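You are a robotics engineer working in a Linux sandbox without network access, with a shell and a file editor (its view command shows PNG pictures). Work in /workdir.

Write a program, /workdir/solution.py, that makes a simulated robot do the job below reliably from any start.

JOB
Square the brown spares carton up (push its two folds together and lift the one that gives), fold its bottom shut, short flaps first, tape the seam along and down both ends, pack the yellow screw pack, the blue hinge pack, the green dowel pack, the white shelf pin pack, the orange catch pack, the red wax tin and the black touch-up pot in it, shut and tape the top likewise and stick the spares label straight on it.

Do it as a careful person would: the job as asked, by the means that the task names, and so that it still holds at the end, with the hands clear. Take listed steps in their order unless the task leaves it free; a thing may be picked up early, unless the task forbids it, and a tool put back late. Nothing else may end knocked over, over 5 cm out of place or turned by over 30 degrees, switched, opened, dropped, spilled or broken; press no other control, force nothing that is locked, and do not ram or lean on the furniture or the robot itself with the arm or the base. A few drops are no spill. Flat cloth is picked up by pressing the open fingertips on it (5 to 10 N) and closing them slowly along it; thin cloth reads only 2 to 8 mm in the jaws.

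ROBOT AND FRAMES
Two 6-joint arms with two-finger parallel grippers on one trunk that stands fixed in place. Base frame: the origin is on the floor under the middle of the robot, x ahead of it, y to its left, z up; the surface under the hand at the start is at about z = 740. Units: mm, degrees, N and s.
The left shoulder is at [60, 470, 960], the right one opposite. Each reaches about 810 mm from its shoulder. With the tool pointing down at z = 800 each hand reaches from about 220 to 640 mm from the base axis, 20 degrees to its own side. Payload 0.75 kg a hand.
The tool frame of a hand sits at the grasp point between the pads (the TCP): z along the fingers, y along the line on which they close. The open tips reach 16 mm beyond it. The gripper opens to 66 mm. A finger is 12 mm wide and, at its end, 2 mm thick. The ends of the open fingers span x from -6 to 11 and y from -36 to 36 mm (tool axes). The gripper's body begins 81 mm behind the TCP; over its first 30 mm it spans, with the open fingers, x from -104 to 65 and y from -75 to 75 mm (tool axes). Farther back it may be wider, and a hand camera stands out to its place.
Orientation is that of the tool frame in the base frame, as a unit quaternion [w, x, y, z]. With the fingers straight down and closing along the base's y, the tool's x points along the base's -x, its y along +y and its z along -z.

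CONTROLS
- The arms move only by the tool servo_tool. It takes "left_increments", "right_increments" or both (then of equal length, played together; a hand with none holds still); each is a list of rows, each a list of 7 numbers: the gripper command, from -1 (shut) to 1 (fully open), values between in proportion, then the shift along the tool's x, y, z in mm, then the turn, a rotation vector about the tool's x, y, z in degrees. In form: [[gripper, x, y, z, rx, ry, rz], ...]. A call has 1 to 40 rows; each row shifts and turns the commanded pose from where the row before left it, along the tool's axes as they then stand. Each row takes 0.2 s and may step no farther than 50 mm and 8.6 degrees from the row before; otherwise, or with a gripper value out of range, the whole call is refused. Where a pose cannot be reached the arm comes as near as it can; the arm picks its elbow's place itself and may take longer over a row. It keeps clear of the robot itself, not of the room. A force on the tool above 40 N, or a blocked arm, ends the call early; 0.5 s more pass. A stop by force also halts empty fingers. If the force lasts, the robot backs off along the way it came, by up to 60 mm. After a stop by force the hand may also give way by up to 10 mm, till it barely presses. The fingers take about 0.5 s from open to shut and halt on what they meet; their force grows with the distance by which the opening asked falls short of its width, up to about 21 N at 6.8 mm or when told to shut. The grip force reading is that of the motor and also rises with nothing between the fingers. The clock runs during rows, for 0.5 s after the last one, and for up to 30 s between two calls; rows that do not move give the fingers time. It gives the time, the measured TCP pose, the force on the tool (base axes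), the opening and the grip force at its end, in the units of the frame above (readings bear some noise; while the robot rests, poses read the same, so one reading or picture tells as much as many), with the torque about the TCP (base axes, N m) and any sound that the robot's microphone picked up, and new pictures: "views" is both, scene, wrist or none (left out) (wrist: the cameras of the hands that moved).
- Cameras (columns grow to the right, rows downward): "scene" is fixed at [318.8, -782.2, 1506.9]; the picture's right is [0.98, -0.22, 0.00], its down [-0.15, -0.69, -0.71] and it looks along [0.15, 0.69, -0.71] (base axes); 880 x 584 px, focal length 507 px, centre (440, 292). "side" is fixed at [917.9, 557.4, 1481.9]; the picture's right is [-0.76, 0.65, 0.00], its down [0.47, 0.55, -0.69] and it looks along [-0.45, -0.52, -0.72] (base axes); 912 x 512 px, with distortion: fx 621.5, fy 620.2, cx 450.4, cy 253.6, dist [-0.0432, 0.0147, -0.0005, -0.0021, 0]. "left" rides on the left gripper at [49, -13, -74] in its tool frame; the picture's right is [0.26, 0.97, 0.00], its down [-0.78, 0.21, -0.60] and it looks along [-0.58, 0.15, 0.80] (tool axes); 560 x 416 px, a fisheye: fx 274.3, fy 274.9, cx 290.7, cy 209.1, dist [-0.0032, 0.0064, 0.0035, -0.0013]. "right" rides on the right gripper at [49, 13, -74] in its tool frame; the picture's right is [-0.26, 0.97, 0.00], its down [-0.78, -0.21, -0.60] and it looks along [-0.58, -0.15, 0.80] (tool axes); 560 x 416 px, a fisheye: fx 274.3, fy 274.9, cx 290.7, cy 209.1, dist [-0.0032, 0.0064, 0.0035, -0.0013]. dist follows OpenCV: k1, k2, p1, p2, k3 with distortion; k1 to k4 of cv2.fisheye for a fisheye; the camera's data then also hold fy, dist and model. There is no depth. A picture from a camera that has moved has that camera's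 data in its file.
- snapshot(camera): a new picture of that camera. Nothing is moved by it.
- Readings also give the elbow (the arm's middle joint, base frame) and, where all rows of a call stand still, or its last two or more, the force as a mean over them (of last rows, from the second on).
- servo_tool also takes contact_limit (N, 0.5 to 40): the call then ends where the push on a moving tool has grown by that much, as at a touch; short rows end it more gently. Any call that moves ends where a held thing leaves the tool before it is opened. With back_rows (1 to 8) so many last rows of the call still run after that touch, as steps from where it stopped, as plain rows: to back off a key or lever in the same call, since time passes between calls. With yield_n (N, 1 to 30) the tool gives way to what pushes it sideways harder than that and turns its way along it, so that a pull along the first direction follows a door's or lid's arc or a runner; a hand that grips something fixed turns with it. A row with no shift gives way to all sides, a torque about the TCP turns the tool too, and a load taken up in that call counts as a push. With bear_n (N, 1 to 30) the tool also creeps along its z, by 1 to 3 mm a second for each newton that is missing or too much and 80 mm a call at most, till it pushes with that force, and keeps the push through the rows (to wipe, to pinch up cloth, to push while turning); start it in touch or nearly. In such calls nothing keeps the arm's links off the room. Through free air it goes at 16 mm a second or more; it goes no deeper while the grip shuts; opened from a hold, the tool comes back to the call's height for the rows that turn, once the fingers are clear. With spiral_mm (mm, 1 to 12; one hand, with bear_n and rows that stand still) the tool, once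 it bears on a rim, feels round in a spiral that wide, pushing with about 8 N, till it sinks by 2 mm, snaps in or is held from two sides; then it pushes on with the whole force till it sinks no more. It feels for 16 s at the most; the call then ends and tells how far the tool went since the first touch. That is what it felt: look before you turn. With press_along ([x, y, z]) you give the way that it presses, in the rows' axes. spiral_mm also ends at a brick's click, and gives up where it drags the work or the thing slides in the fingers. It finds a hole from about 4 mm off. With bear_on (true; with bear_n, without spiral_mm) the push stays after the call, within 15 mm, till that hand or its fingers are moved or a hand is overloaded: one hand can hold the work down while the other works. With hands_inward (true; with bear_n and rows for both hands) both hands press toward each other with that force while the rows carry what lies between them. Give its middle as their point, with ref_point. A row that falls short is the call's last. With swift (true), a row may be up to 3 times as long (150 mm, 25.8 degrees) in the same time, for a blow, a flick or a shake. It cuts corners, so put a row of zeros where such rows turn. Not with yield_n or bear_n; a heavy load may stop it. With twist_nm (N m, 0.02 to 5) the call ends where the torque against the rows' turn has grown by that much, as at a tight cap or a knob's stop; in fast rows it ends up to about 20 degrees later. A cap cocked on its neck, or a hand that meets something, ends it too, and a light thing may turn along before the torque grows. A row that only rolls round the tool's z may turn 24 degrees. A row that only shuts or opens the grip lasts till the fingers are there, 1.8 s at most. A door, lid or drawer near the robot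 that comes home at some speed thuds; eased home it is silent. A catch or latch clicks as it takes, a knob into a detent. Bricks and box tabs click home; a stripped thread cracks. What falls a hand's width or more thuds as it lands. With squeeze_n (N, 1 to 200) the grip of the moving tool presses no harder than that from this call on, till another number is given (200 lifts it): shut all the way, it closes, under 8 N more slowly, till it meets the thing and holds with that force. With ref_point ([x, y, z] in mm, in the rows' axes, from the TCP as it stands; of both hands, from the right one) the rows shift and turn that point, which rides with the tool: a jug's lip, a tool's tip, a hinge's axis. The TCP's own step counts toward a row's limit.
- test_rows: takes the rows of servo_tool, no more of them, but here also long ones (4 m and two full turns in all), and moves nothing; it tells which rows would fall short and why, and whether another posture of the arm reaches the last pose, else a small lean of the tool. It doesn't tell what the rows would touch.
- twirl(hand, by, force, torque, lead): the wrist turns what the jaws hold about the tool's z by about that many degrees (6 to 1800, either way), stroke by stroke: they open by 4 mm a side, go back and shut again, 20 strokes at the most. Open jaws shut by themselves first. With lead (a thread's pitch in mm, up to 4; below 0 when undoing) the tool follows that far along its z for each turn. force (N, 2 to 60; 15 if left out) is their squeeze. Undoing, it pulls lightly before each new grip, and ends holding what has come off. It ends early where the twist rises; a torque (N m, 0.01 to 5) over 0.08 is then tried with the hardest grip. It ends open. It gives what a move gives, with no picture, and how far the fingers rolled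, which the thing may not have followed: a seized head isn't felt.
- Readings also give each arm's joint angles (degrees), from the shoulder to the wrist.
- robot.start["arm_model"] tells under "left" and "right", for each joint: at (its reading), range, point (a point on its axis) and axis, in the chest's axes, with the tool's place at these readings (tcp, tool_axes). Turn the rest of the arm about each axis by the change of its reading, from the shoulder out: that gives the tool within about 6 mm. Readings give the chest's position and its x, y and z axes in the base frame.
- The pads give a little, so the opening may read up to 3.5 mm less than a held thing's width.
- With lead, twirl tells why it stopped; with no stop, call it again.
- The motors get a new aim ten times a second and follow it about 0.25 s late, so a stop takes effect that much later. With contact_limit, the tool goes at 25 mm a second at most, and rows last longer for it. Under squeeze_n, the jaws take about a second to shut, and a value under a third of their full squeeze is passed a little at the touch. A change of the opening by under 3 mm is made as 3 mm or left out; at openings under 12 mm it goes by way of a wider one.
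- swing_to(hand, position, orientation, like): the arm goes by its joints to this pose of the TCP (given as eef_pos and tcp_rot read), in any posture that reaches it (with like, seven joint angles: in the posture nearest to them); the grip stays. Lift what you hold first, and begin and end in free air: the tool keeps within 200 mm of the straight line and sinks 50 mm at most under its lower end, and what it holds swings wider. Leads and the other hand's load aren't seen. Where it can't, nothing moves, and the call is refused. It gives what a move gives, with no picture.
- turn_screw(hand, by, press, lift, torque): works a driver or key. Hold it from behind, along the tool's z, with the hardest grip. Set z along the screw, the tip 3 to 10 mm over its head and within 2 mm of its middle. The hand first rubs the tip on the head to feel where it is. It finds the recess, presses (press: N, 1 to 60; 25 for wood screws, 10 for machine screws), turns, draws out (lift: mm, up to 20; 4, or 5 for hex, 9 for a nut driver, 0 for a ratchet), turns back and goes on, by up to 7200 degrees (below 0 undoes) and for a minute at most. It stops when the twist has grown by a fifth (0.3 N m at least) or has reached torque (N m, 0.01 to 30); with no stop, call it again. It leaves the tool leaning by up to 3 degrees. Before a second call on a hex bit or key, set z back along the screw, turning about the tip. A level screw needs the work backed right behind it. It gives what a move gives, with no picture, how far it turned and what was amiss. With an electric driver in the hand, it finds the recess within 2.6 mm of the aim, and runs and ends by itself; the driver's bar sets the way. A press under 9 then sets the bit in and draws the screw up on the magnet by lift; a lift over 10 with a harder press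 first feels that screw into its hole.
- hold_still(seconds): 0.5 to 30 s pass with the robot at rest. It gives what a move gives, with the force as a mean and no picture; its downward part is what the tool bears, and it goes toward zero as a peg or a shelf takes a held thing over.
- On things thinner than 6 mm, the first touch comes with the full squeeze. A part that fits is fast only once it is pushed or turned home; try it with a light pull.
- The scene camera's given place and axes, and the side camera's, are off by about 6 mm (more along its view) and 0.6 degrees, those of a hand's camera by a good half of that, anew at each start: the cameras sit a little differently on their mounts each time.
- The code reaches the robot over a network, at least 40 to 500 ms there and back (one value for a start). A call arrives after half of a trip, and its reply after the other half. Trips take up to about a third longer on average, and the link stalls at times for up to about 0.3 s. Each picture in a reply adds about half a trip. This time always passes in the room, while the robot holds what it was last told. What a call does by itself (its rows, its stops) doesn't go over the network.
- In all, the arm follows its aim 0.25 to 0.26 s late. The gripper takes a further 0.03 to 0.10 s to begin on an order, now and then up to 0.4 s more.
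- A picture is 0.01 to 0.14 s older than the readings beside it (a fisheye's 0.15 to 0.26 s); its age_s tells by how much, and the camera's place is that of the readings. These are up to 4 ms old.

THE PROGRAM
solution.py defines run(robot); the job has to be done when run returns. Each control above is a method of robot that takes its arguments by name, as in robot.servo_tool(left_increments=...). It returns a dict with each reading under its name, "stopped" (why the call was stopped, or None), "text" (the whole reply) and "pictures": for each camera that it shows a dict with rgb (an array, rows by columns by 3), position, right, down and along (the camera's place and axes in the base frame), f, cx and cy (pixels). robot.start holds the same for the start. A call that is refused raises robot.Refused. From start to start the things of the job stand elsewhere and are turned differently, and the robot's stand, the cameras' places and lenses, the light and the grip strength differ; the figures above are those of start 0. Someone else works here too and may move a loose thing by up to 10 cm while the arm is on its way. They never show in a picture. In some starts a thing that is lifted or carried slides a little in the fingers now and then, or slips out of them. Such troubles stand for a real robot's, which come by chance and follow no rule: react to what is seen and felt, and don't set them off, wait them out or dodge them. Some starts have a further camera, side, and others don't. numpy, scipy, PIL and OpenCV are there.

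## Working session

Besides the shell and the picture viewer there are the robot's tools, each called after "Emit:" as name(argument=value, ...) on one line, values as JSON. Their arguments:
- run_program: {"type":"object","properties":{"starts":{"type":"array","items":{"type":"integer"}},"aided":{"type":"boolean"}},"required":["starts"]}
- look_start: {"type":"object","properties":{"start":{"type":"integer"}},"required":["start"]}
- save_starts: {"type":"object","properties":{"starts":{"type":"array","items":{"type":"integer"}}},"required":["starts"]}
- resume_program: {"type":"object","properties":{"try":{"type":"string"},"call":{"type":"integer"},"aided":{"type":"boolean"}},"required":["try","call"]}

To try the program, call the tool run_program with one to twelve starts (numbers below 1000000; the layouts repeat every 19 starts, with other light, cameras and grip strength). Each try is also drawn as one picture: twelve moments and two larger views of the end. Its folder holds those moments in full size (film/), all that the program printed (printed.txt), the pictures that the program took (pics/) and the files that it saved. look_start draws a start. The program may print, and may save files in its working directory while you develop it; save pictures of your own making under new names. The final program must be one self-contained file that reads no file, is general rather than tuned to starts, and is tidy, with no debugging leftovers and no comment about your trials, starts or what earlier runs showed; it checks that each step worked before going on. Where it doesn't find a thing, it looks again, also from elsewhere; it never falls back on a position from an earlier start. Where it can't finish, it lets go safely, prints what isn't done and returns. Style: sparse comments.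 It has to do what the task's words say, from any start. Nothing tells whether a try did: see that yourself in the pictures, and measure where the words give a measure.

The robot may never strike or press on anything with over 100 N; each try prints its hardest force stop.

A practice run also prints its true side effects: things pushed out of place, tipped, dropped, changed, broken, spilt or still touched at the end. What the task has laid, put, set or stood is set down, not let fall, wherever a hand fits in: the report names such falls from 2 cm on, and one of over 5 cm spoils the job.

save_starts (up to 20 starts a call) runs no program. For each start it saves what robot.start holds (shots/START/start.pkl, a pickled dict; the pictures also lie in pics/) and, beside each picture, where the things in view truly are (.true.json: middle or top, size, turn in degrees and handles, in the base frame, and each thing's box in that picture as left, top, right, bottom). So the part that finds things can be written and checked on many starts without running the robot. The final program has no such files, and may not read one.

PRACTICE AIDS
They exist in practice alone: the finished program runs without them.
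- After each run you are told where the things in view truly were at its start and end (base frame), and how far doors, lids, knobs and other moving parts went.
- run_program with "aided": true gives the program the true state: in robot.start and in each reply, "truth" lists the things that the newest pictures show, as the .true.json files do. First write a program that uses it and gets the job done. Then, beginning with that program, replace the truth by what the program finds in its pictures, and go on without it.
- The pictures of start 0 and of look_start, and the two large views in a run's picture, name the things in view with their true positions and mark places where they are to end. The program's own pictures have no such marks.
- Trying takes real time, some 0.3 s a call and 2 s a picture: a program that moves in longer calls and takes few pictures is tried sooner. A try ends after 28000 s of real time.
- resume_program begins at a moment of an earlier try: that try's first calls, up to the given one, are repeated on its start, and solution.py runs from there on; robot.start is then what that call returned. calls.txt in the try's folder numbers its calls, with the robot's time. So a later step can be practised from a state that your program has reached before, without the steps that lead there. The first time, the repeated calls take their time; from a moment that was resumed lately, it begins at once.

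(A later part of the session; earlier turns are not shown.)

Emit:
run_program(starts=[0,3,7,9,14,5], aided=true)

```text
start 0: the program ran to its end; ended at 903 s after 373 calls; force stops 0; side effects: none; picture: runs/064_start0/film.png
truly, at the start (base frame, mm): brown spares carton middle [405.0, 20.0, 742.0], turned -95.0 degrees; yellow screw pack middle [386.0, 237.0, 766.0], turned -67.0 degrees; brown spares carton inside top [361.0, 23.0, 828.0], turned -95.0 degrees; blue hinge pack middle [354.0, 331.0, 762.0], turned -74.0 degrees; green dowel pack middle [462.0, 262.0, 769.0], turned -76.0 degrees; white shelf pin pack middle [430.0, 357.0, 764.0], turned -65.0 degrees; orange catch pack middle [538.0, 287.0, 763.0], turned -69.0 degrees; red wax tin middle [511.0, 384.0, 761.0], turned -71.0 degrees; black touch-up pot middle [612.0, 317.0, 769.0], turned -71.0 degrees; spares label middle [436.0, -502.0, 824.0], turned -90.0 degrees; brown spares carton back bottom flap middle [297.0, -141.0, 752.0], turned to 0.0 degrees (shut 90.0, open 0.0); brown spares carton back wall middle [390.0, -150.0, 752.0], turned to 178.0 degrees (shut 90.0, open 0.0); brown spares carton front bottom flap middle [312.0, 28.0, 742.0], turned to 0.0 degrees (shut 90.0, open 0.0); brown spares carton right bottom flap middle [297.0, -177.0, 745.0], turned to -0.0 degrees (shut 90.0, open 0.0); brown spares carton left bottom flap middle [319.0, 62.0, 749.0], turned to 0.0 degrees (shut 90.0, open 0.0); brown spares carton right wall middle [387.0, -185.0, 745.0], turned to 2.0 degrees (shut 90.0, open 0.0)
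truly, at the end (base frame, mm): brown spares carton middle [445.0, -35.0, 792.0], turned -93.0 degrees; yellow screw pack middle [389.0, 251.0, 766.0], turned -73.0 degrees; brown spares carton inside top [358.0, -30.0, 748.0], turned -93.0 degrees; blue hinge pack middle [354.0, 332.0, 762.0], turned -75.0 degrees; green dowel pack middle [462.0, 265.0, 769.0], turned -77.0 degrees; white shelf pin pack middle [430.0, 357.0, 764.0], turned -66.0 degrees; orange catch pack middle [538.0, 288.0, 763.0], turned -70.0 degrees; red wax tin middle [511.0, 384.0, 761.0], turned -72.0 degrees; black touch-up pot middle [612.0, 318.0, 769.0], turned -72.0 degrees; spares label middle [436.0, -502.0, 824.0], turned -90.0 degrees; brown spares carton right top flap middle [351.0, -186.0, 867.0], turned to -49.6 degrees (shut 90.0, open 0.0); brown spares carton left top flap middle [365.0, 122.0, 868.0], turned to -48.0 degrees (shut 90.0, open 0.0); red carton tape gun middle [442.0, -364.0, 778.0], turned 2.0 degrees; brown spares carton front top flap middle [479.0, -36.0, 870.0], turned to -51.5 degrees (shut 90.0, open 0.0); brown spares carton right wall middle [352.0, -153.0, 792.0], turned to 89.2 degrees (shut 90.0, open 0.0); spares board middle [484.0, 322.0, 744.0], turned -72.0 degrees
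truly, parts that move: brown spares carton back bottom flap turns from 90 (shut) to 0 (open) degrees: 0 at the start, -2.8 to 90.3 on the way, 90.1 at the end; brown spares carton back wall turns from 90 (shut) to 0 (open) degrees: 178 at the start, 45 to 178 on the way, 90.8 at the end; brown spares carton front bottom flap turns from 90 (shut) to 0 (open) degrees: 0 at the start, -2.9 to 90.3 on the way, 90 at the end; brown spares carton right bottom flap turns from 90 (shut) to 0 (open) degrees: -0 at the start, -0 to 140.8 on the way, 89.9 at the end; brown spares carton left bottom flap turns from 90 (shut) to 0 (open) degrees: 0 at the start, 0 to 140.7 on the way, 89.9 at the end; brown spares carton right wall turns from 90 (shut) to 0 (open) degrees: 2 at the start, 2 to 135 on the way, 89.2 at the end; brown spares carton left wall turns from 90 (shut) to 0 (open) degrees: 2 at the start, 2 to 92.3 on the way, 89.2 at the end; brown spares carton left top flap turns from 90 (shut) to 0 (open) degrees: 0 at the start, -86.6 to 1.2 on the way, -48 at the end
 132 cal [-0.1 -0.1 -0.   1.2  0.2  2.1] [ 1.7  0.  -0.1 -3.9 -1.6 -2.7] [-1.5  1.4  0.2 -0.1  0.1 -0.4] ['scene', 'side'] like 0.66 cpu 13
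 147 label [437, -503, 1, 824] e [1, -1, 1, 0] 0.98 0.82
 152 flat carto [405, 19, -95] e [0, -1, 0] 0.85 0.65
 152 work [482.  53. -90.] inset 0.0 taping [ 358. -133.  -29.]
MARK 0 look_around t=158
 183 flat carto [485, 55, -90] e [1, 0, 0] 0.83 0.76
 214 opens True true 29.9 tip [359.   34.1 742.8]
 266 carton [495, 59, -90, 93, 1, -5, 0, -5] e [3, 1, 0, 0, -1, -5, 2, -3] 0.85 0.47
MARK 1 square t=272
 308 carton [369, 0, -90, 90, 3, 2, 4, -1] e [1, 2, 0, 0, 2, 1, 5, 0] 0.96 0.52
MARK 2 stand t=316
 364 carton [371, 0, -89, 89, 84, 84, 89, -1] e [0, 1, 0, 1, -2, -1, 90, 0] 0.91 0.55
MARK 3 short_flaps t=372
 400 carton [359, -137, -29, 89, 85, 84, 100, 0] e [1, -1, -1, 1, -1, -1, 101, -1] 0.83 0.53
MARK 4 to_taping t=408
 457 carton [365, -130, -31, 89, 89, 88, 88, 88] e [-1, 1, 0, 1, -1, -2, -3, -3] 0.88 0.61
MARK 5 long_flaps t=466
 471 tape gun [345, -385, 2] e [0, -1, 0] 0.74 0.85
 509 grip [-8.4 -4.5] 36.0 [-9.2 -7.2 35.4 -0.3] 21.8
 534 grip [-8.6 -8.1] 31.5 [-11.1  -7.6  31.9   0.7] 21.8 ['rip', 'rip']
 579 grip [-9.5 -7.8] 31.7 [-12.5  -6.4  32.8  -2.1] 21.9 ['rip', 'rip', 'rip', 'rip', 'rip', 'rip', 'rip', 'rip', 'rip']
 670 carton [364, -134, -32, 90, 88, 89, 80, 78] e [1, -1, -1, 1, -2, -1, -10, -12] 0.84 0.51 ['rip', 'rip', 'rip', 'rip', 'rip', 'rip', 'rip', 'rip', 'rip', 'rip', 'rip', 'snap']
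MARK 6 tape t=679
 706 carton [310, 1, -92, 90, 88, 92, 99, 87] e [-1, 0, 0, 1, -2, 2, 9, -3] 0.90 0.44
MARK 7 slide t=714
 748 carton [482, 1, -89, 89, 1, -1, 1, 0] e [0, 1, 0, 0, 0, -1, 1, 0] 0.97 0.42
MARK 8 lay_down t=753
 794 carton [359, -29, -90, 91, 1, 2, 5, -1] e [-1, -4, 0, 2, 0, 2, 4, -1] 0.94 0.56
MARK 9 stand_again t=801
 833 carton [361, -29, -91, 92, -48, -49, 3, 0] e [1, -3, 0, 2, 0, 0, 1, 0] 0.94 0.55
 862 carton [359, -32, -93, 91, -48, -49, -52, -50] e [0, -3, 0, 2, 0, 1, -53, 1] 0.94 0.61
MARK 10 spread t=868
FAILED 11 pack Stuck('the yellow screw pack was not found') [('pack', "p, R = grasp(see_spare(bot, name, P, [{'left': (p - 165 * R[:, 2], R, "), ('see_spare', 'return Place(find(bot, name, lambda x: spare_shape(x, name), (*P.pose,')] miss [ 0.8 -0.6  3.2] [ 3.4 -2.9  1.9]

start 3: the program ran to its end; ended at 568 s after 242 calls; force stops 0; side effects: sp gun is still touched; sp carton back bottom is still touched; sp carton front bottom is still touched; picture: runs/064_start3/film.png
truly, at the start (base frame, mm): brown spares carton middle [455.0, 18.0, 742.0], turned -92.0 degrees; yellow screw pack middle [612.0, 329.0, 766.0], turned 90.0 degrees; brown spares carton inside top [411.0, 20.0, 828.0], turned -92.0 degrees; blue hinge pack middle [606.0, 230.0, 762.0], turned 83.0 degrees; green dowel pack middle [532.0, 334.0, 769.0], turned 81.0 degrees; white shelf pin pack middle [526.0, 235.0, 764.0], turned 92.0 degrees; orange catch pack middle [452.0, 339.0, 763.0], turned 88.0 degrees; red wax tin middle [441.0, 240.0, 761.0], turned 86.0 degrees; black touch-up pot middle [372.0, 339.0, 769.0], turned 86.0 degrees; spares label middle [447.0, -498.0, 824.0], turned -84.0 degrees; brown spares carton back bottom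 flap middle [355.0, -148.0, 752.0], turned to 0.0 degrees (shut 90.0, open 0.0); brown spares carton front bottom flap middle [361.0, 21.0, 742.0], turned to 0.0 degrees (shut 90.0, open 0.0); brown spares carton right bottom flap middle [358.0, -184.0, 745.0], turned to -0.0 degrees (shut 90.0, open 0.0); brown spares carton back wall middle [449.0, -152.0, 752.0], turned to 178.0 degrees (shut 90.0, open 0.0); brown spares carton left bottom flap middle [367.0, 56.0, 749.0], turned to 0.0 degrees (shut 90.0, open 0.0); brown spares carton left wall middle [456.0, 53.0, 749.0], turned to 2.0 degrees (shut 90.0, open 0.0)
truly, at the end (base frame, mm): brown spares carton middle [312.0, -205.0, 876.0], turned -33.0 degrees; yellow screw pack middle [612.0, 330.0, 766.0], turned 91.0 degrees; brown spares carton inside top [359.0, -132.0, 921.0], turned -33.0 degrees; blue hinge pack middle [607.0, 235.0, 762.0], turned 82.0 degrees; green dowel pack middle [532.0, 335.0, 769.0], turned 82.0 degrees; white shelf pin pack middle [527.0, 241.0, 764.0], turned 92.0 degrees; orange catch pack middle [452.0, 340.0, 763.0], turned 89.0 degrees; red wax tin middle [441.0, 240.0, 761.0], turned 87.0 degrees; black touch-up pot middle [372.0, 340.0, 769.0], turned 87.0 degrees; spares label middle [447.0, -498.0, 824.0], turned -84.0 degrees; brown spares carton left bottom flap middle [294.0, -90.0, 923.0], turned to 90.0 degrees (shut 90.0, open 0.0); brown spares carton left wall middle [258.0, -66.0, 876.0], turned to 89.3 degrees (shut 90.0, open 0.0); brown spares carton front bottom flap middle [336.0, -168.0, 927.0], turned to 90.3 degrees (shut 90.0, open 0.0); brown spares carton back bottom flap middle [385.0, -96.0, 927.0], turned to 90.3 degrees (shut 90.0, open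 0.0); red carton tape gun middle [505.0, -232.0, 1072.0], turned -64.0 degrees; brown spares carton back wall middle [408.0, -60.0, 876.0], turned to 90.7 degrees (shut 90.0, open 0.0)
truly, parts that move: brown spares carton back bottom flap turns from 90 (shut) to 0 (open) degrees: 0 at the start, -1.1 to 90.3 on the way, 90.3 at the end; brown spares carton front bottom flap turns from 90 (shut) to 0 (open) degrees: 0 at the start, -0.5 to 90.3 on the way, 90.3 at the end; brown spares carton right bottom flap turns from 90 (shut) to 0 (open) degrees: -0 at the start, -0 to 140.4 on the way, 90 at the end; brown spares carton back wall turns from 90 (shut) to 0 (open) degrees: 178 at the start, 45 to 178 on the way, 90.7 at the end; brown spares carton left bottom flap turns from 90 (shut) to 0 (open) degrees: 0 at the start, 0 to 140.6 on the way, 90 at the end; brown spares carton left wall turns from 90 (shut) to 0 (open) degrees: 2 at the start, 2 to 93.4 on the way, 89.3 at the end; brown spares carton left top flap turns from 90 (shut) to 0 (open) degrees: 0 at the start, 0 to 1.4 on the way, 1.4 at the end; brown spares carton front top flap turns from 90 (shut) to 0 (open) degrees: 0 at the start, 0 to 0 on the way, 0 at the end
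 134 cal [-0.2  0.2 -0.3 -0.5 -0.7  3.5] [-0.4  0.1 -0.1  0.2  0.3  0.9] [-1.4 -0.3 -0.7 -0.1 -0.1  0.2] ['scene', 'side'] like 0.73 cpu 12
 148 label [447, -499, 6, 824] e [0, -1, 0, 0] 0.97 0.72
 154 flat carto [455, 16, -92] e [0, -2, 0] 0.84 0.75
 154 work [476.  53. -94.] inset 0.0 taping [ 358. -133.  -29.]
MARK 0 look_around t=160
 182 flat carto [475, 48, -93] e [0, -3, 0] 0.82 0.72
 215 opens True true 28.8 tip [346.2  40.4 741.6]
 269 carton [482, 50, -93, 94, 1, 1, 1, 0] e [1, -5, 0, 1, 1, 1, 1, 0] 0.76 0.54
MARK 1 square t=274
 313 carton [366, 2, -91, 89, 2, -1, -2, 1] e [0, 0, -1, -1, 2, -1, -2, 1] 0.94 0.62
MARK 2 stand t=321
 368 carton [366, 2, -91, 89, 84, 84, -2, 1] e [0, -2, -1, -1, -1, -1, -2, 1] 0.90 0.64
MARK 3 short_flaps t=377
 406 carton [357, -136, -29, 90, 85, 85, -2, 1] e [-1, -1, 0, 1, 0, -1, -1, 0] 0.80 0.65
MARK 4 to_taping t=414
 465 carton [370, -139, -34, 98, 87, 80, 91, 90] e [8, -6, -1, 10, -3, -10, 1, -1] 0.85 0.44
MARK 5 long_flaps t=473
 479 tape gun [345, -390, 7] e [-2, -1, -1] 0.87 0.89
 517 grip [-8.9 -7.4] 35.9 [-8.1 -7.4 36.2 -0.4] 21.6
 551 grip [-11.  -8.] 33.7 [-10.2  -8.2  34.1   0.7] 21.6 ['rip', 'rip']
FAILED 6 tape Stuck('the roller missed the top of the carton') [('tape', "raise Stuck('the roller missed the top of the carton')")] miss [-2.4 -1.6  2.4] [  1.4  -1.1 -10. ]

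start 7: the program ran to its end; ended at 821 s after 369 calls; force stops 0; side effects: none; picture: runs/064_start7/film.png
truly, at the start (base frame, mm): brown spares carton middle [485.0, 38.0, 742.0], turned -90.0 degrees; yellow screw pack middle [390.0, 250.0, 766.0], turned -86.0 degrees; brown spares carton inside top [440.0, 38.0, 828.0], turned -90.0 degrees; blue hinge pack middle [390.0, 350.0, 762.0], turned -93.0 degrees; green dowel pack middle [470.0, 250.0, 769.0], turned -95.0 degrees; white shelf pin pack middle [470.0, 350.0, 764.0], turned -84.0 degrees; orange catch pack middle [550.0, 250.0, 763.0], turned -88.0 degrees; red wax tin middle [555.0, 350.0, 761.0], turned -90.0 degrees; black touch-up pot middle [630.0, 255.0, 769.0], turned -90.0 degrees; spares label middle [561.0, -480.0, 824.0], turned -88.0 degrees; brown spares carton back bottom flap middle [391.0, -132.0, 752.0], turned to 0.0 degrees (shut 90.0, open 0.0); brown spares carton right bottom flap middle [395.0, -167.0, 745.0], turned to -0.0 degrees (shut 90.0, open 0.0); brown spares carton front bottom flap middle [391.0, 38.0, 742.0], turned to 0.0 degrees (shut 90.0, open 0.0); brown spares carton left bottom flap middle [395.0, 73.0, 749.0], turned to 0.0 degrees (shut 90.0, open 0.0); brown spares carton back wall middle [485.0, -131.0, 752.0], turned to 178.0 degrees (shut 90.0, open 0.0); brown spares carton right wall middle [485.0, -167.0, 745.0], turned to 2.0 degrees (shut 90.0, open 0.0)
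truly, at the end (base frame, mm): brown spares carton middle [499.0, -34.0, 792.0], turned -91.0 degrees; yellow screw pack middle [390.0, 250.0, 766.0], turned -86.0 degrees; brown spares carton inside top [412.0, -32.0, 748.0], turned -91.0 degrees; blue hinge pack middle [390.0, 350.0, 762.0], turned -93.0 degrees; green dowel pack middle [470.0, 250.0, 769.0], turned -95.0 degrees; white shelf pin pack middle [470.0, 350.0, 764.0], turned -84.0 degrees; orange catch pack middle [550.0, 250.0, 763.0], turned -88.0 degrees; red wax tin middle [555.0, 350.0, 761.0], turned -90.0 degrees; black touch-up pot middle [630.0, 255.0, 769.0], turned -90.0 degrees; spares label middle [561.0, -480.0, 824.0], turned -88.0 degrees; brown spares carton right top flap middle [409.0, -185.0, 868.0], turned to -47.3 degrees (shut 90.0, open 0.0); brown spares carton left top flap middle [415.0, 123.0, 868.0], turned to -48.6 degrees (shut 90.0, open 0.0); red carton tape gun middle [568.0, -343.0, 778.0], turned 2.0 degrees; brown spares carton front top flap middle [532.0, -34.0, 870.0], turned to -50.8 degrees (shut 90.0, open 0.0); brown spares carton right wall middle [409.0, -153.0, 792.0], turned to 90.5 degrees (shut 90.0, open 0.0); spares board middle [510.0, 300.0, 744.0], turned -90.0 degrees
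truly, parts that move: brown spares carton back bottom flap turns from 90 (shut) to 0 (open) degrees: 0 at the start, 0 to 90.3 on the way, 90.1 at the end; brown spares carton right bottom flap turns from 90 (shut) to 0 (open) degrees: -0 at the start, -4.9 to 140.5 on the way, 89.9 at the end; brown spares carton front bottom flap turns from 90 (shut) to 0 (open) degrees: 0 at the start, 0 to 90.3 on the way, 90 at the end; brown spares carton left bottom flap turns from 90 (shut) to 0 (open) degrees: 0 at the start, 0 to 140.3 on the way, 89.9 at the end; brown spares carton back wall turns from 90 (shut) to 0 (open) degrees: 178 at the start, 45 to 178 on the way, 89.5 at the end; brown spares carton right wall turns from 90 (shut) to 0 (open) degrees: 2 at the start, 2 to 135 on the way, 90.5 at the end; brown spares carton left wall turns from 90 (shut) to 0 (open) degrees: 2 at the start, 2 to 90.8 on the way, 90.5 at the end; brown spares carton left top flap turns from 90 (shut) to 0 (open) degrees: 0 at the start, -87.7 to 0.7 on the way, -48.6 at the end
 125 cal [-1.   0.   0.1  4.1 -1.4 -1.4] [-1.  -0.2 -0.1  3.6 -1.4 -0.3] [-1.9  1.1  0.   0.2  0.1 -0.2] ['scene', 'side'] like 0.81 cpu 13
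 140 label [564, -477, 1, 824] e [3, 3, -1, 0] 0.97 0.61
 145 flat carto [488, 42, -90] e [3, 4, 0] 0.82 0.74
 145 work [482.  49. -90.] inset 47.0 taping [ 390.  -117.   -33.6]
MARK 0 look_around t=150
 175 opens True true 28.2 tip [361.6  21.9 743.2]
 224 carton [495, 48, -90, 60, 0, 1, 2, -2] e [3, 4, 0, 1, 0, 1, 2, -2] 0.88 0.52
MARK 1 square t=229
 264 carton [417, -2, -90, 89, 4, -1, 2, -1] e [2, 5, 0, -1, 3, 0, 1, -1] 0.96 0.67
MARK 2 stand t=271
 317 carton [418, -2, -90, 89, 84, 84, 89, 0] e [3, 4, 0, 0, -2, -1, 88, 0] 0.90 0.65
MARK 3 short_flaps t=324
 351 carton [390, -117, -33, 91, 84, 84, 1, -1] e [2, 4, 0, 1, -1, -1, 1, -2] 0.78 0.60
MARK 4 to_taping t=358
 406 carton [389, -116, -34, 92, 92, 91, 88, 88] e [1, 4, -1, 2, 2, 1, -2, -3] 0.85 0.66
MARK 5 long_flaps t=412
 418 tape gun [467, -362, 3] e [0, 3, -1] 0.77 0.87
 456 grip [-11.6  -5.3] 36.2 [ -9.7 -11.4  36.2  -1.1] 21.4
 478 grip [-14.3  -3.9] 33.6 [-12.  -11.4  33.5  -0.1] 21.8 ['rip', 'rip', 'rip']
 517 grip [-12.7  -4.9] 33.6 [-11.5 -11.9  33.5  -1.9] 21.8 ['rip', 'rip', 'rip', 'rip', 'rip', 'rip', 'rip', 'rip', 'rip', 'rip']
 603 carton [390, -115, -34, 92, 83, 96, 65, 74] e [3, 4, -1, 1, -7, 6, -25, -17] 0.79 0.59 ['rip', 'rip', 'rip', 'rip', 'rip', 'rip', 'rip', 'rip', 'rip', 'rip', 'rip', 'rip', 'snap']
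MARK 6 tape t=610
 637 carton [454, 0, -90, 90, 88, 58, 86, 85] e [3, 3, 0, 0, -2, -32, -4, -5] 0.97 0.61
MARK 7 slide t=644
 676 carton [485, 0, -89, 89, 5, 0, 8, -4] e [2, 4, 0, -2, 5, 0, 8, -4] 0.96 0.62
MARK 8 lay_down t=680
 718 carton [416, -26, -90, 88, 2, -1, 4, -1] e [2, 8, -1, -2, 3, -1, 3, -2] 0.97 0.69
MARK 9 stand_again t=724
 756 carton [417, -25, -89, 89, -48, -47, 3, -1] e [2, 5, 0, -1, 1, 1, 2, -2] 0.96 0.75
 783 carton [414, -27, -92, 89, -48, -47, -50, -48] e [2, 6, -1, -1, 1, 1, -51, 2] 0.97 0.74
MARK 10 spread t=788
FAILED 11 pack Stuck('the yellow screw pack was not found') [('pack', "p, R = grasp(see_spare(bot, name, P, [{'left': (p - 165 * R[:, 2], R, "), ('see_spare', 'return Place(find(bot, name, lambda x: spare_shape(x, name), (*P.pose,')] miss [-1.7 -1.   1.2] [ 3.1 -0.9  2.1]

start 9: the program ran to its end; ended at 220 s after 119 calls; force stops 0; side effects: none; picture: runs/064_start9/film.png
truly, at the start (base frame, mm): brown spares carton middle [413.0, 23.0, 742.0], turned -76.0 degrees; yellow screw pack middle [527.0, 333.0, 766.0], turned 85.0 degrees; brown spares carton inside top [369.0, 13.0, 828.0], turned -76.0 degrees; blue hinge pack middle [511.0, 234.0, 762.0], turned 78.0 degrees; green dowel pack middle [448.0, 346.0, 769.0], turned 76.0 degrees; white shelf pin pack middle [432.0, 247.0, 764.0], turned 87.0 degrees; orange catch pack middle [369.0, 359.0, 763.0], turned 83.0 degrees; red wax tin middle [348.0, 261.0, 761.0], turned 81.0 degrees; black touch-up pot middle [289.0, 366.0, 769.0], turned 81.0 degrees; spares label middle [417.0, -545.0, 824.0], turned -90.0 degrees; brown spares carton front bottom flap middle [322.0, 1.0, 742.0], turned to 0.0 degrees (shut 90.0, open 0.0); brown spares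 carton left bottom flap middle [317.0, 36.0, 749.0], turned to 0.0 degrees (shut 90.0, open 0.0); brown spares carton left wall middle [404.0, 57.0, 749.0], turned to 2.0 degrees (shut 90.0, open 0.0); brown spares carton back bottom flap middle [362.0, -164.0, 752.0], turned to 0.0 degrees (shut 90.0, open 0.0); brown spares carton back wall middle [454.0, -142.0, 752.0], turned to 178.0 degrees (shut 90.0, open 0.0); brown spares carton right bottom flap middle [375.0, -197.0, 745.0], turned to -0.0 degrees (shut 90.0, open 0.0)
truly, at the end (base frame, mm): brown spares carton middle [485.0, 47.0, 742.0], turned -91.0 degrees; yellow screw pack middle [527.0, 333.0, 766.0], turned 85.0 degrees; brown spares carton inside top [440.0, 48.0, 829.0], turned -91.0 degrees; blue hinge pack middle [511.0, 234.0, 762.0], turned 78.0 degrees; green dowel pack middle [448.0, 346.0, 769.0], turned 76.0 degrees; white shelf pin pack middle [432.0, 247.0, 764.0], turned 87.0 degrees; orange catch pack middle [369.0, 359.0, 763.0], turned 83.0 degrees; red wax tin middle [348.0, 261.0, 761.0], turned 81.0 degrees; black touch-up pot middle [289.0, 366.0, 769.0], turned 81.0 degrees; spares label middle [417.0, -545.0, 824.0], turned -90.0 degrees; brown spares carton left bottom flap middle [395.0, 84.0, 749.0], turned to -0.2 degrees (shut 90.0, open 0.0); brown spares carton front bottom flap middle [391.0, 49.0, 742.0], turned to -0.0 degrees (shut 90.0, open 0.0); brown spares carton right bottom flap middle [391.0, -156.0, 745.0], turned to 0.0 degrees (shut 90.0, open 0.0); brown spares carton back bottom flap middle [388.0, -121.0, 752.0], turned to 0.0 degrees (shut 90.0, open 0.0); brown spares carton left wall middle [485.0, 82.0, 749.0], turned to 2.0 degrees (shut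 90.0, open 0.0); brown spares carton right wall middle [481.0, -158.0, 745.0], turned to 2.0 degrees (shut 90.0, open 0.0)
truly, parts that move: brown spares carton front bottom flap turns from 90 (shut) to 0 (open) degrees: 0 at the start, -0.1 to 0 on the way, -0 at the end; brown spares carton left bottom flap turns from 90 (shut) to 0 (open) degrees: 0 at the start, -0.2 to 0.1 on the way, -0.2 at the end; brown spares carton left wall turns from 90 (shut) to 0 (open) degrees: 2 at the start, 2 to 2 on the way, 2 at the end; brown spares carton back bottom flap turns from 90 (shut) to 0 (open) degrees: 0 at the start, 0 to 0 on the way, 0 at the end; brown spares carton back wall turns from 90 (shut) to 0 (open) degrees: 178 at the start, 178 to 178 on the way, 178 at the end; brown spares carton right bottom flap turns from 90 (shut) to 0 (open) degrees: -0 at the start, -0 to -0 on the way, 0 at the end; brown spares carton left top flap turns from 90 (shut) to 0 (open) degrees: 0 at the start, 0 to 0 on the way, 0 at the end; brown spares carton front top flap turns from 90 (shut) to 0 (open) degrees: 0 at the start, 0 to 0 on the way, 0 at the end
 114 cal [ 0.9  0.4 -0.1 -2.6  0.3  1.9] [ 0.1  0.5 -0.2 -0.3 -0.1 -2.2] [ 0.1  1.1 -0.6 -0.1 -0.4 -0.1] ['scene', 'side'] like 0.73 cpu 12
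 128 label [418, -546, 0, 824] e [1, -1, 0, 0] 0.96 0.75
 133 flat carto [413, 22, -76] e [0, -1, 0] 0.92 0.71
 133 work [482.  45. -90.] inset 0.0 taping [ 358. -133.  -29.]
MARK 0 look_around t=137
 158 flat carto [480, 44, -90] e [0, -1, 0] 0.96 0.65
 181 opens True true 2.0 tip [353.   25.9 741.8]
 202 carton [486, 47, -91, 3, -3, 8, 3, -2] e [1, 0, 0, 1, -3, 8, 3, -2] 0.89 0.60
MARK 1 square t=206
FAILED 2 stand Stuck('a short flap was missed') [('stand_up', "raise Stuck('a short flap was missed')")] miss [ 0.1 -2.1  0.4] [ 0.2 -0.1  0.4]

start 14: the program ran to its end; ended at 1460 s after 747 calls; force stops 0; side effects: none; picture: runs/064_start14/film.png
truly, at the start (base frame, mm): brown spares carton middle [401.0, 42.0, 742.0], turned -78.0 degrees; yellow screw pack middle [306.0, 320.0, 766.0], turned -92.0 degrees; brown spares carton inside top [357.0, 33.0, 828.0], turned -78.0 degrees; blue hinge pack middle [316.0, 419.0, 762.0], turned -99.0 degrees; green dowel pack middle [385.0, 312.0, 769.0], turned -101.0 degrees; white shelf pin pack middle [395.0, 412.0, 764.0], turned -90.0 degrees; orange catch pack middle [465.0, 304.0, 763.0], turned -94.0 degrees; red wax tin middle [480.0, 403.0, 761.0], turned -96.0 degrees; black touch-up pot middle [545.0, 301.0, 769.0], turned -96.0 degrees; spares label middle [420.0, -474.0, 824.0], turned -82.0 degrees; spares board middle [430.0, 358.0, 744.0], turned -96.0 degrees; brown spares carton front bottom flap middle [309.0, 23.0, 742.0], turned to 0.0 degrees (shut 90.0, open 0.0); brown spares carton back bottom flap middle [343.0, -144.0, 752.0], turned to 0.0 degrees (shut 90.0, open 0.0); brown spares carton left bottom flap middle [306.0, 58.0, 749.0], turned to 0.0 degrees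 (shut 90.0, open 0.0); brown spares carton back wall middle [435.0, -125.0, 752.0], turned to 178.0 degrees (shut 90.0, open 0.0); brown spares carton left wall middle [394.0, 76.0, 749.0], turned to 2.0 degrees (shut 90.0, open 0.0)
truly, at the end (base frame, mm): brown spares carton middle [391.0, -27.0, 792.0], turned -27.0 degrees; spares label middle [369.0, -66.0, 845.0], turned -118.0 degrees; label feeder middle [446.0, -470.0, 786.0], turned -82.0 degrees; red carton tape gun middle [412.0, -341.0, 778.0], turned 8.0 degrees; spares board middle [430.0, 358.0, 744.0], turned -96.0 degrees; tape gun board middle [415.0, -404.0, 744.0], turned -82.0 degrees; brown spares carton back top flap middle [331.0, -143.0, 843.0], turned to 90.1 degrees (shut 90.0, open 0.0); brown spares carton back wall middle [311.0, -182.0, 792.0], turned to 90.2 degrees (shut 90.0, open 0.0); orange work shirt middle [373.0, 630.0, 751.0], its own corners (two of the hem, then the upper outer ends) [[531.0, 675.0, 748.0], [531.0, 583.0, 750.0], [428.0, 530.0, 750.0], [428.0, 731.0, 750.0]], the middle of its top edge [556.0, 630.0, 742.0], 29% lying open; brown spares carton right top flap middle [421.0, -141.0, 839.0], turned to 90.0 degrees (shut 90.0, open 0.0); brown spares carton right wall middle [459.0, -160.0, 792.0], turned to 89.8 degrees (shut 90.0, open 0.0); brown spares carton left top flap middle [281.0, -69.0, 839.0], turned to 90.0 degrees (shut 90.0, open 0.0); brown spares carton front top flap middle [371.0, -66.0, 843.0], turned to 90.2 degrees (shut 90.0, open 0.0)
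truly, parts that move: brown spares carton front bottom flap turns from 90 (shut) to 0 (open) degrees: 0 at the start, -0.9 to 90.3 on the way, 90 at the end; brown spares carton back bottom flap turns from 90 (shut) to 0 (open) degrees: 0 at the start, -0.1 to 90.3 on the way, 90 at the end; brown spares carton left bottom flap turns from 90 (shut) to 0 (open) degrees: 0 at the start, 0 to 140.5 on the way, 89.7 at the end; brown spares carton back wall turns from 90 (shut) to 0 (open) degrees: 178 at the start, 45 to 178 on the way, 90.2 at the end; brown spares carton left wall turns from 90 (shut) to 0 (open) degrees: 2 at the start, 2 to 93.6 on the way, 89.8 at the end; brown spares carton right bottom flap turns from 90 (shut) to 0 (open) degrees: -0 at the start, -0.4 to 140.4 on the way, 89.7 at the end; brown spares carton left top flap turns from 90 (shut) to 0 (open) degrees: 0 at the start, -88.3 to 135.3 on the way, 90 at the end; brown spares carton front top flap turns from 90 (shut) to 0 (open) degrees: 0 at the start, -89.2 to 90.3 on the way, 90.2 at the end
, 'rip']
 498 grip [-9.2 -6.4] 34.9 [-11.7  -6.1  35.   -1. ] 21.7 ['rip', 'rip', 'rip', 'rip', 'rip', 'rip', 'rip', 'rip', 'rip']
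 577 carton [362, -107, -31, 90, 90, 82, 75, 78] e [1, -1, 0, 1, 0, -8, -15, -13] 0.89 0.59 ['rip', 'rip', 'rip', 'rip', 'rip', 'rip', 'rip', 'rip', 'rip', 'rip', 'rip', 'snap']
MARK 6 tape t=583
 608 carton [478, -2, -92, 90, 78, 80, 85, 75] e [1, -1, 0, 1, -12, -10, -6, -15] 0.94 0.56
MARK 7 slide t=614
 644 carton [482, -5, -89, 91, -1, 3, 7, 0] e [1, -7, 0, 2, -1, 2, 7, -1] 0.97 0.58
MARK 8 lay_down t=647
 686 carton [363, -23, -90, 91, 2, -2, 3, 1] e [1, -2, 0, 1, 2, -2, 2, 1] 0.95 0.63
MARK 9 stand_again t=691
 722 carton [366, -23, -91, 91, -49, -48, 1, 2] e [2, -5, 0, 1, 0, 1, 0, 1] 0.95 0.65
 747 carton [365, -21, -92, 90, -48, -48, -51, -50] e [0, -4, 0, 1, 1, 1, -52, -1] 0.96 0.69
MARK 10 spread t=751
 766 yellow scr [305, 317, -91, 749] e [-1, -3, 1, 0] 0.51 0.58
 802 blue hinge [316, 417, -99, 749] e [0, -2, 0, 0] 0.86 0.87
 839 green dowe [385, 309, -100, 749] e [0, -3, 1, 0] 0.92 0.70
 876 white shel [395, 409, -90, 749] e [0, -3, 0, 0] 0.95 0.60
 911 orange cat [465, 302, -94, 749] e [0, -2, 0, 0] 0.95 0.84
 947 red wax ti [480, 399, -90, 749] e [0, -4, 0, 0] 0.87 0.70
 978 black touc [545, 298, -90, 749] e [0, -3, 0, 0] 0.86 0.58
1010 carton [361, -22, -92, 90, -48, -48, -50, -50] e [1, -4, 0, 1, 0, 1, -52, -1] 0.92 0.63
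MARK 11 pack t=1014
1063 carton [362, -22, -92, 91, 82, 83, -51, -50] e [2, -3, 0, 1, 0, 0, 1, -1] 0.91 0.69
MARK 12 short_flaps t=1068
1098 carton [359, -112, -29, 91, 82, 83, -14, -19] e [4, -3, 0, 2, 0, -1, 0, 1] 0.84 0.74
MARK 13 to_taping t=1103
1153 carton [353, -106, -28, 91, 90, 93, 88, 88] e [2, -2, 0, 1, 0, 3, -2, -2] 0.85 0.78
MARK 14 long_flaps t=1158
1163 tape gun [318, -373, 8] e [0, -2, -1] 0.65 0.83
1198 grip [-8.4 -7.7] 37.7 [-9.5 -8.  38.  -0.7] 21.6
1215 grip [-10.6  -8.1] 34.1 [-11.3  -7.9  34.7   0.6] 21.7 ['rip', 'rip', 'rip']
1248 grip [-10.2  -8.6] 34.2 [-11.5  -7.9  34.7  -1. ] 21.7 ['rip', 'rip', 'rip', 'rip', 'rip', 'rip', 'rip', 'rip', 'rip', 'rip']
1326 carton [354, -106, -28, 91, 90, 92, 72, 76] e [1, -1, -1, 1, 0, 2, -18, -14] 0.85 0.68 ['rip', 'rip', 'rip', 'rip', 'rip', 'rip', 'rip', 'rip', 'rip', 'rip', 'rip', 'rip', 'snap', 'rip', 'snap', 'rip', 'snap']
MARK 15 tape t=1332
1336 label [422, -475, 9, 824] e [2, -1, 1, 0] 0.96 0.54
1448 carton [353, -106, -28, 90, 91, 93, 87, 87] e [1, -2, -1, 1, 1, 3, -3, -3] 0.80 0.60
MARK 16 stick t=1454
MARK 17 finish t=1460

start 5: the program ran to its end; ended at 996 s after 421 calls; force stops 0; side effects: white shelf pin pack was let fall 4 cm into its place; picture: runs/064_start5/film.png
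truly, at the start (base frame, mm): brown spares carton middle [437.0, 70.0, 742.0], turned -101.0 degrees; yellow screw pack middle [362.0, 311.0, 766.0], turned -96.0 degrees; brown spares carton inside top [393.0, 79.0, 828.0], turned -101.0 degrees; blue hinge pack middle [379.0, 410.0, 762.0], turned -103.0 degrees; green dowel pack middle [441.0, 298.0, 769.0], turned -105.0 degrees; white shelf pin pack middle [458.0, 396.0, 764.0], turned -94.0 degrees; orange catch pack middle [520.0, 284.0, 763.0], turned -98.0 degrees; red wax tin middle [542.0, 382.0, 761.0], turned -100.0 degrees; black touch-up pot middle [600.0, 275.0, 769.0], turned -100.0 degrees; spares label middle [464.0, -508.0, 824.0], turned -86.0 degrees; brown spares carton back bottom flap middle [312.0, -78.0, 752.0], turned to 0.0 degrees (shut 90.0, open 0.0); brown spares carton front bottom flap middle [345.0, 89.0, 742.0], turned to 0.0 degrees (shut 90.0, open 0.0); brown spares carton left bottom flap middle [355.0, 122.0, 749.0], turned to 0.0 degrees (shut 90.0, open 0.0); brown spares carton back wall middle [404.0, -96.0, 752.0], turned to 178.0 degrees (shut 90.0, open 0.0); brown spares carton left wall middle [444.0, 105.0, 749.0], turned to 2.0 degrees (shut 90.0, open 0.0); brown spares carton back top flap middle [496.0, -114.0, 752.0], turned to 0.0 degrees (shut 90.0, open 0.0)
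truly, at the end (base frame, mm): brown spares carton middle [445.0, -31.0, 792.0], turned -92.0 degrees; yellow screw pack middle [317.0, -24.0, 763.0], turned -86.0 degrees; brown spares carton inside top [358.0, -28.0, 748.0], turned -92.0 degrees; blue hinge pack middle [395.0, 41.0, 760.0], turned 88.0 degrees; green dowel pack middle [387.0, -40.0, 766.0], turned -93.0 degrees; white shelf pin pack middle [459.0, 404.0, 764.0], turned -101.0 degrees; orange catch pack middle [520.0, 284.0, 763.0], turned -98.0 degrees; red wax tin middle [542.0, 382.0, 761.0], turned -100.0 degrees; black touch-up pot middle [600.0, 275.0, 769.0], turned -100.0 degrees; spares label middle [464.0, -508.0, 824.0], turned -86.0 degrees; spares board middle [489.0, 340.0, 744.0], turned -100.0 degrees; brown spares carton right top flap middle [352.0, -182.0, 867.0], turned to -49.1 degrees (shut 90.0, open 0.0); orange work shirt middle [423.0, 630.0, 751.0], its own corners (two of the hem, then the upper outer ends) [[580.0, 676.0, 748.0], [580.0, 584.0, 750.0], [478.0, 530.0, 750.0], [478.0, 731.0, 750.0]], the middle of its top edge [606.0, 630.0, 742.0], 29% lying open; brown spares carton left top flap middle [364.0, 126.0, 868.0], turned to -48.0 degrees (shut 90.0, open 0.0); red carton tape gun middle [461.0, -371.0, 778.0], turned 5.0 degrees; brown spares carton front top flap middle [479.0, -32.0, 869.0], turned to -52.8 degrees (shut 90.0, open 0.0)
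truly, parts that move: brown spares carton back bottom flap turns from 90 (shut) to 0 (open) degrees: 0 at the start, -1 to 90.3 on the way, 90.1 at the end; brown spares carton front bottom flap turns from 90 (shut) to 0 (open) degrees: 0 at the start, -0.5 to 90.3 on the way, 90 at the end; brown spares carton left bottom flap turns from 90 (shut) to 0 (open) degrees: 0 at the start, -0.1 to 140.5 on the way, 89.8 at the end; brown spares carton back wall turns from 90 (shut) to 0 (open) degrees: 178 at the start, 45 to 178 on the way, 89.8 at the end; brown spares carton left wall turns from 90 (shut) to 0 (open) degrees: 2 at the start, 2 to 93.6 on the way, 90.2 at the end; brown spares carton back top flap turns from 90 (shut) to 0 (open) degrees: 0 at the start, -93.3 to 1.3 on the way, -52.1 at the end; brown spares carton left top flap turns from 90 (shut) to 0 (open) degrees: 0 at the start, -86.6 to 0.4 on the way, -48 at the end; brown spares carton front top flap turns from 90 (shut) to 0 (open) degrees: 0 at the start, -94.3 to 0 on the way, -52.8 at the end
 -2.  -0.4 -1.9] [-0.8 -0.2 -0.5 -0.2  0.   0.1] ['scene', 'side'] like 0.78 cpu 13
 144 label [466, -509, 4, 824] e [2, -1, 0, 0] 0.98 0.46
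 150 flat carto [439, 69, -101] e [2, -1, 0] 0.81 0.79
 150 work [482.  49. -90.] inset 0.0 taping [ 358. -133.  -29.]
MARK 0 look_around t=155
 178 flat carto [485, 50, -90] e [2, -2, 0] 0.84 0.83
 204 opens True true 28.6 tip [358.9  32.6 742.5]
 255 carton [494, 56, -91, 93, 1, -1, 1, -1] e [3, 0, 0, 0, 1, -1, 1, -1] 0.95 0.46
MARK 1 square t=260
 296 carton [368, -1, -90, 88, 1, 3, -2, 0] e [2, -1, 0, -2, 1, 3, -2, 0] 0.97 0.62
MARK 2 stand t=305
 352 carton [368, -2, -90, 89, 84, 84, -2, 1] e [1, -1, 0, -1, -1, -1, -2, 1] 0.91 0.64
MARK 3 short_flaps t=359
 386 carton [358, -134, -29, 90, 85, 84, 1, 0] e [2, -1, 0, 1, -1, -1, 1, 1] 0.82 0.64
MARK 4 to_taping t=394
 445 carton [360, -129, -33, 92, 86, 90, 90, 87] e [1, 0, -1, 3, -4, 0, 0, -3] 0.86 0.67
MARK 5 long_flaps t=452
 458 tape gun [368, -398, 5] e [1, -2, -1] 0.75 0.84
 494 grip [-6.8 -6.4] 37.1 [-9.6 -8.4 36.4 -0.1] 21.6
 519 grip [-7.9 -5.4] 35.1 [-10.5  -9.9  33.3   0.7] 21.7 ['rip', 'rip']
 562 grip [-7.7 -6.4] 35.5 [-12.   -8.7  35.5  -1. ] 21.7 ['rip', 'rip', 'rip', 'rip', 'rip', 'rip', 'rip', 'rip', 'rip']
 651 carton [359, -130, -32, 91, 88, 90, 78, 74] e [2, -2, 0, 1, -2, 0, -13, -16] 0.82 0.56 ['rip', 'rip', 'rip', 'rip', 'rip', 'rip', 'rip', 'rip', 'rip', 'rip', 'rip', 'snap']
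MARK 6 tape t=659
 686 carton [455, -1, -93, 89, 79, 81, 85, 71] e [2, -2, 0, -1, -11, -9, -5, -20] 0.93 0.57
MARK 7 slide t=694
 727 carton [480, -5, -89, 91, -1, 2, 3, -1] e [1, -4, 0, 1, -1, 2, 3, 0] 0.97 0.58
MARK 8 lay_down t=732
 773 carton [362, -28, -90, 87, 0, 2, 0, 1] e [2, -1, 0, -3, -1, 2, -2, 1] 0.94 0.58
MARK 9 stand_again t=780
 812 carton [362, -29, -90, 89, -49, -48, 3, 0] e [2, -2, 0, -1, -1, 2, 2, 1] 0.96 0.60
 840 carton [359, -30, -92, 90, -48, -48, -51, -53] e [1, -2, 0, -1, 0, 1, -52, 0] 0.95 0.67
MARK 10 spread t=846
 863 yellow scr [363, 311, -96, 749] e [1, 0, 0, 0] 0.58 0.59
 902 blue hinge [381, 409, -103, 749] e [2, -1, 0, 0] 0.88 0.85
 940 green dowe [442, 297, -105, 749] e [1, -1, 0, 0] 0.94 0.76
 979 white shel [460, 396, -94, 749] e [2, 0, 0, 0] 0.96 0.61
FAILED 11 pack Stuck('stopped in row 6 (left hand): the held thing left the tool; the commanded pose is now the measured one') [('pack', "bot.move('left', (p + 30 * Z,), high, over, step=20)"), ('move', 'self.go(*({h: w} for w in waypoints), **options)')] miss [0. 0. 0.] [ 3.1 -3.3 -0.1]
```

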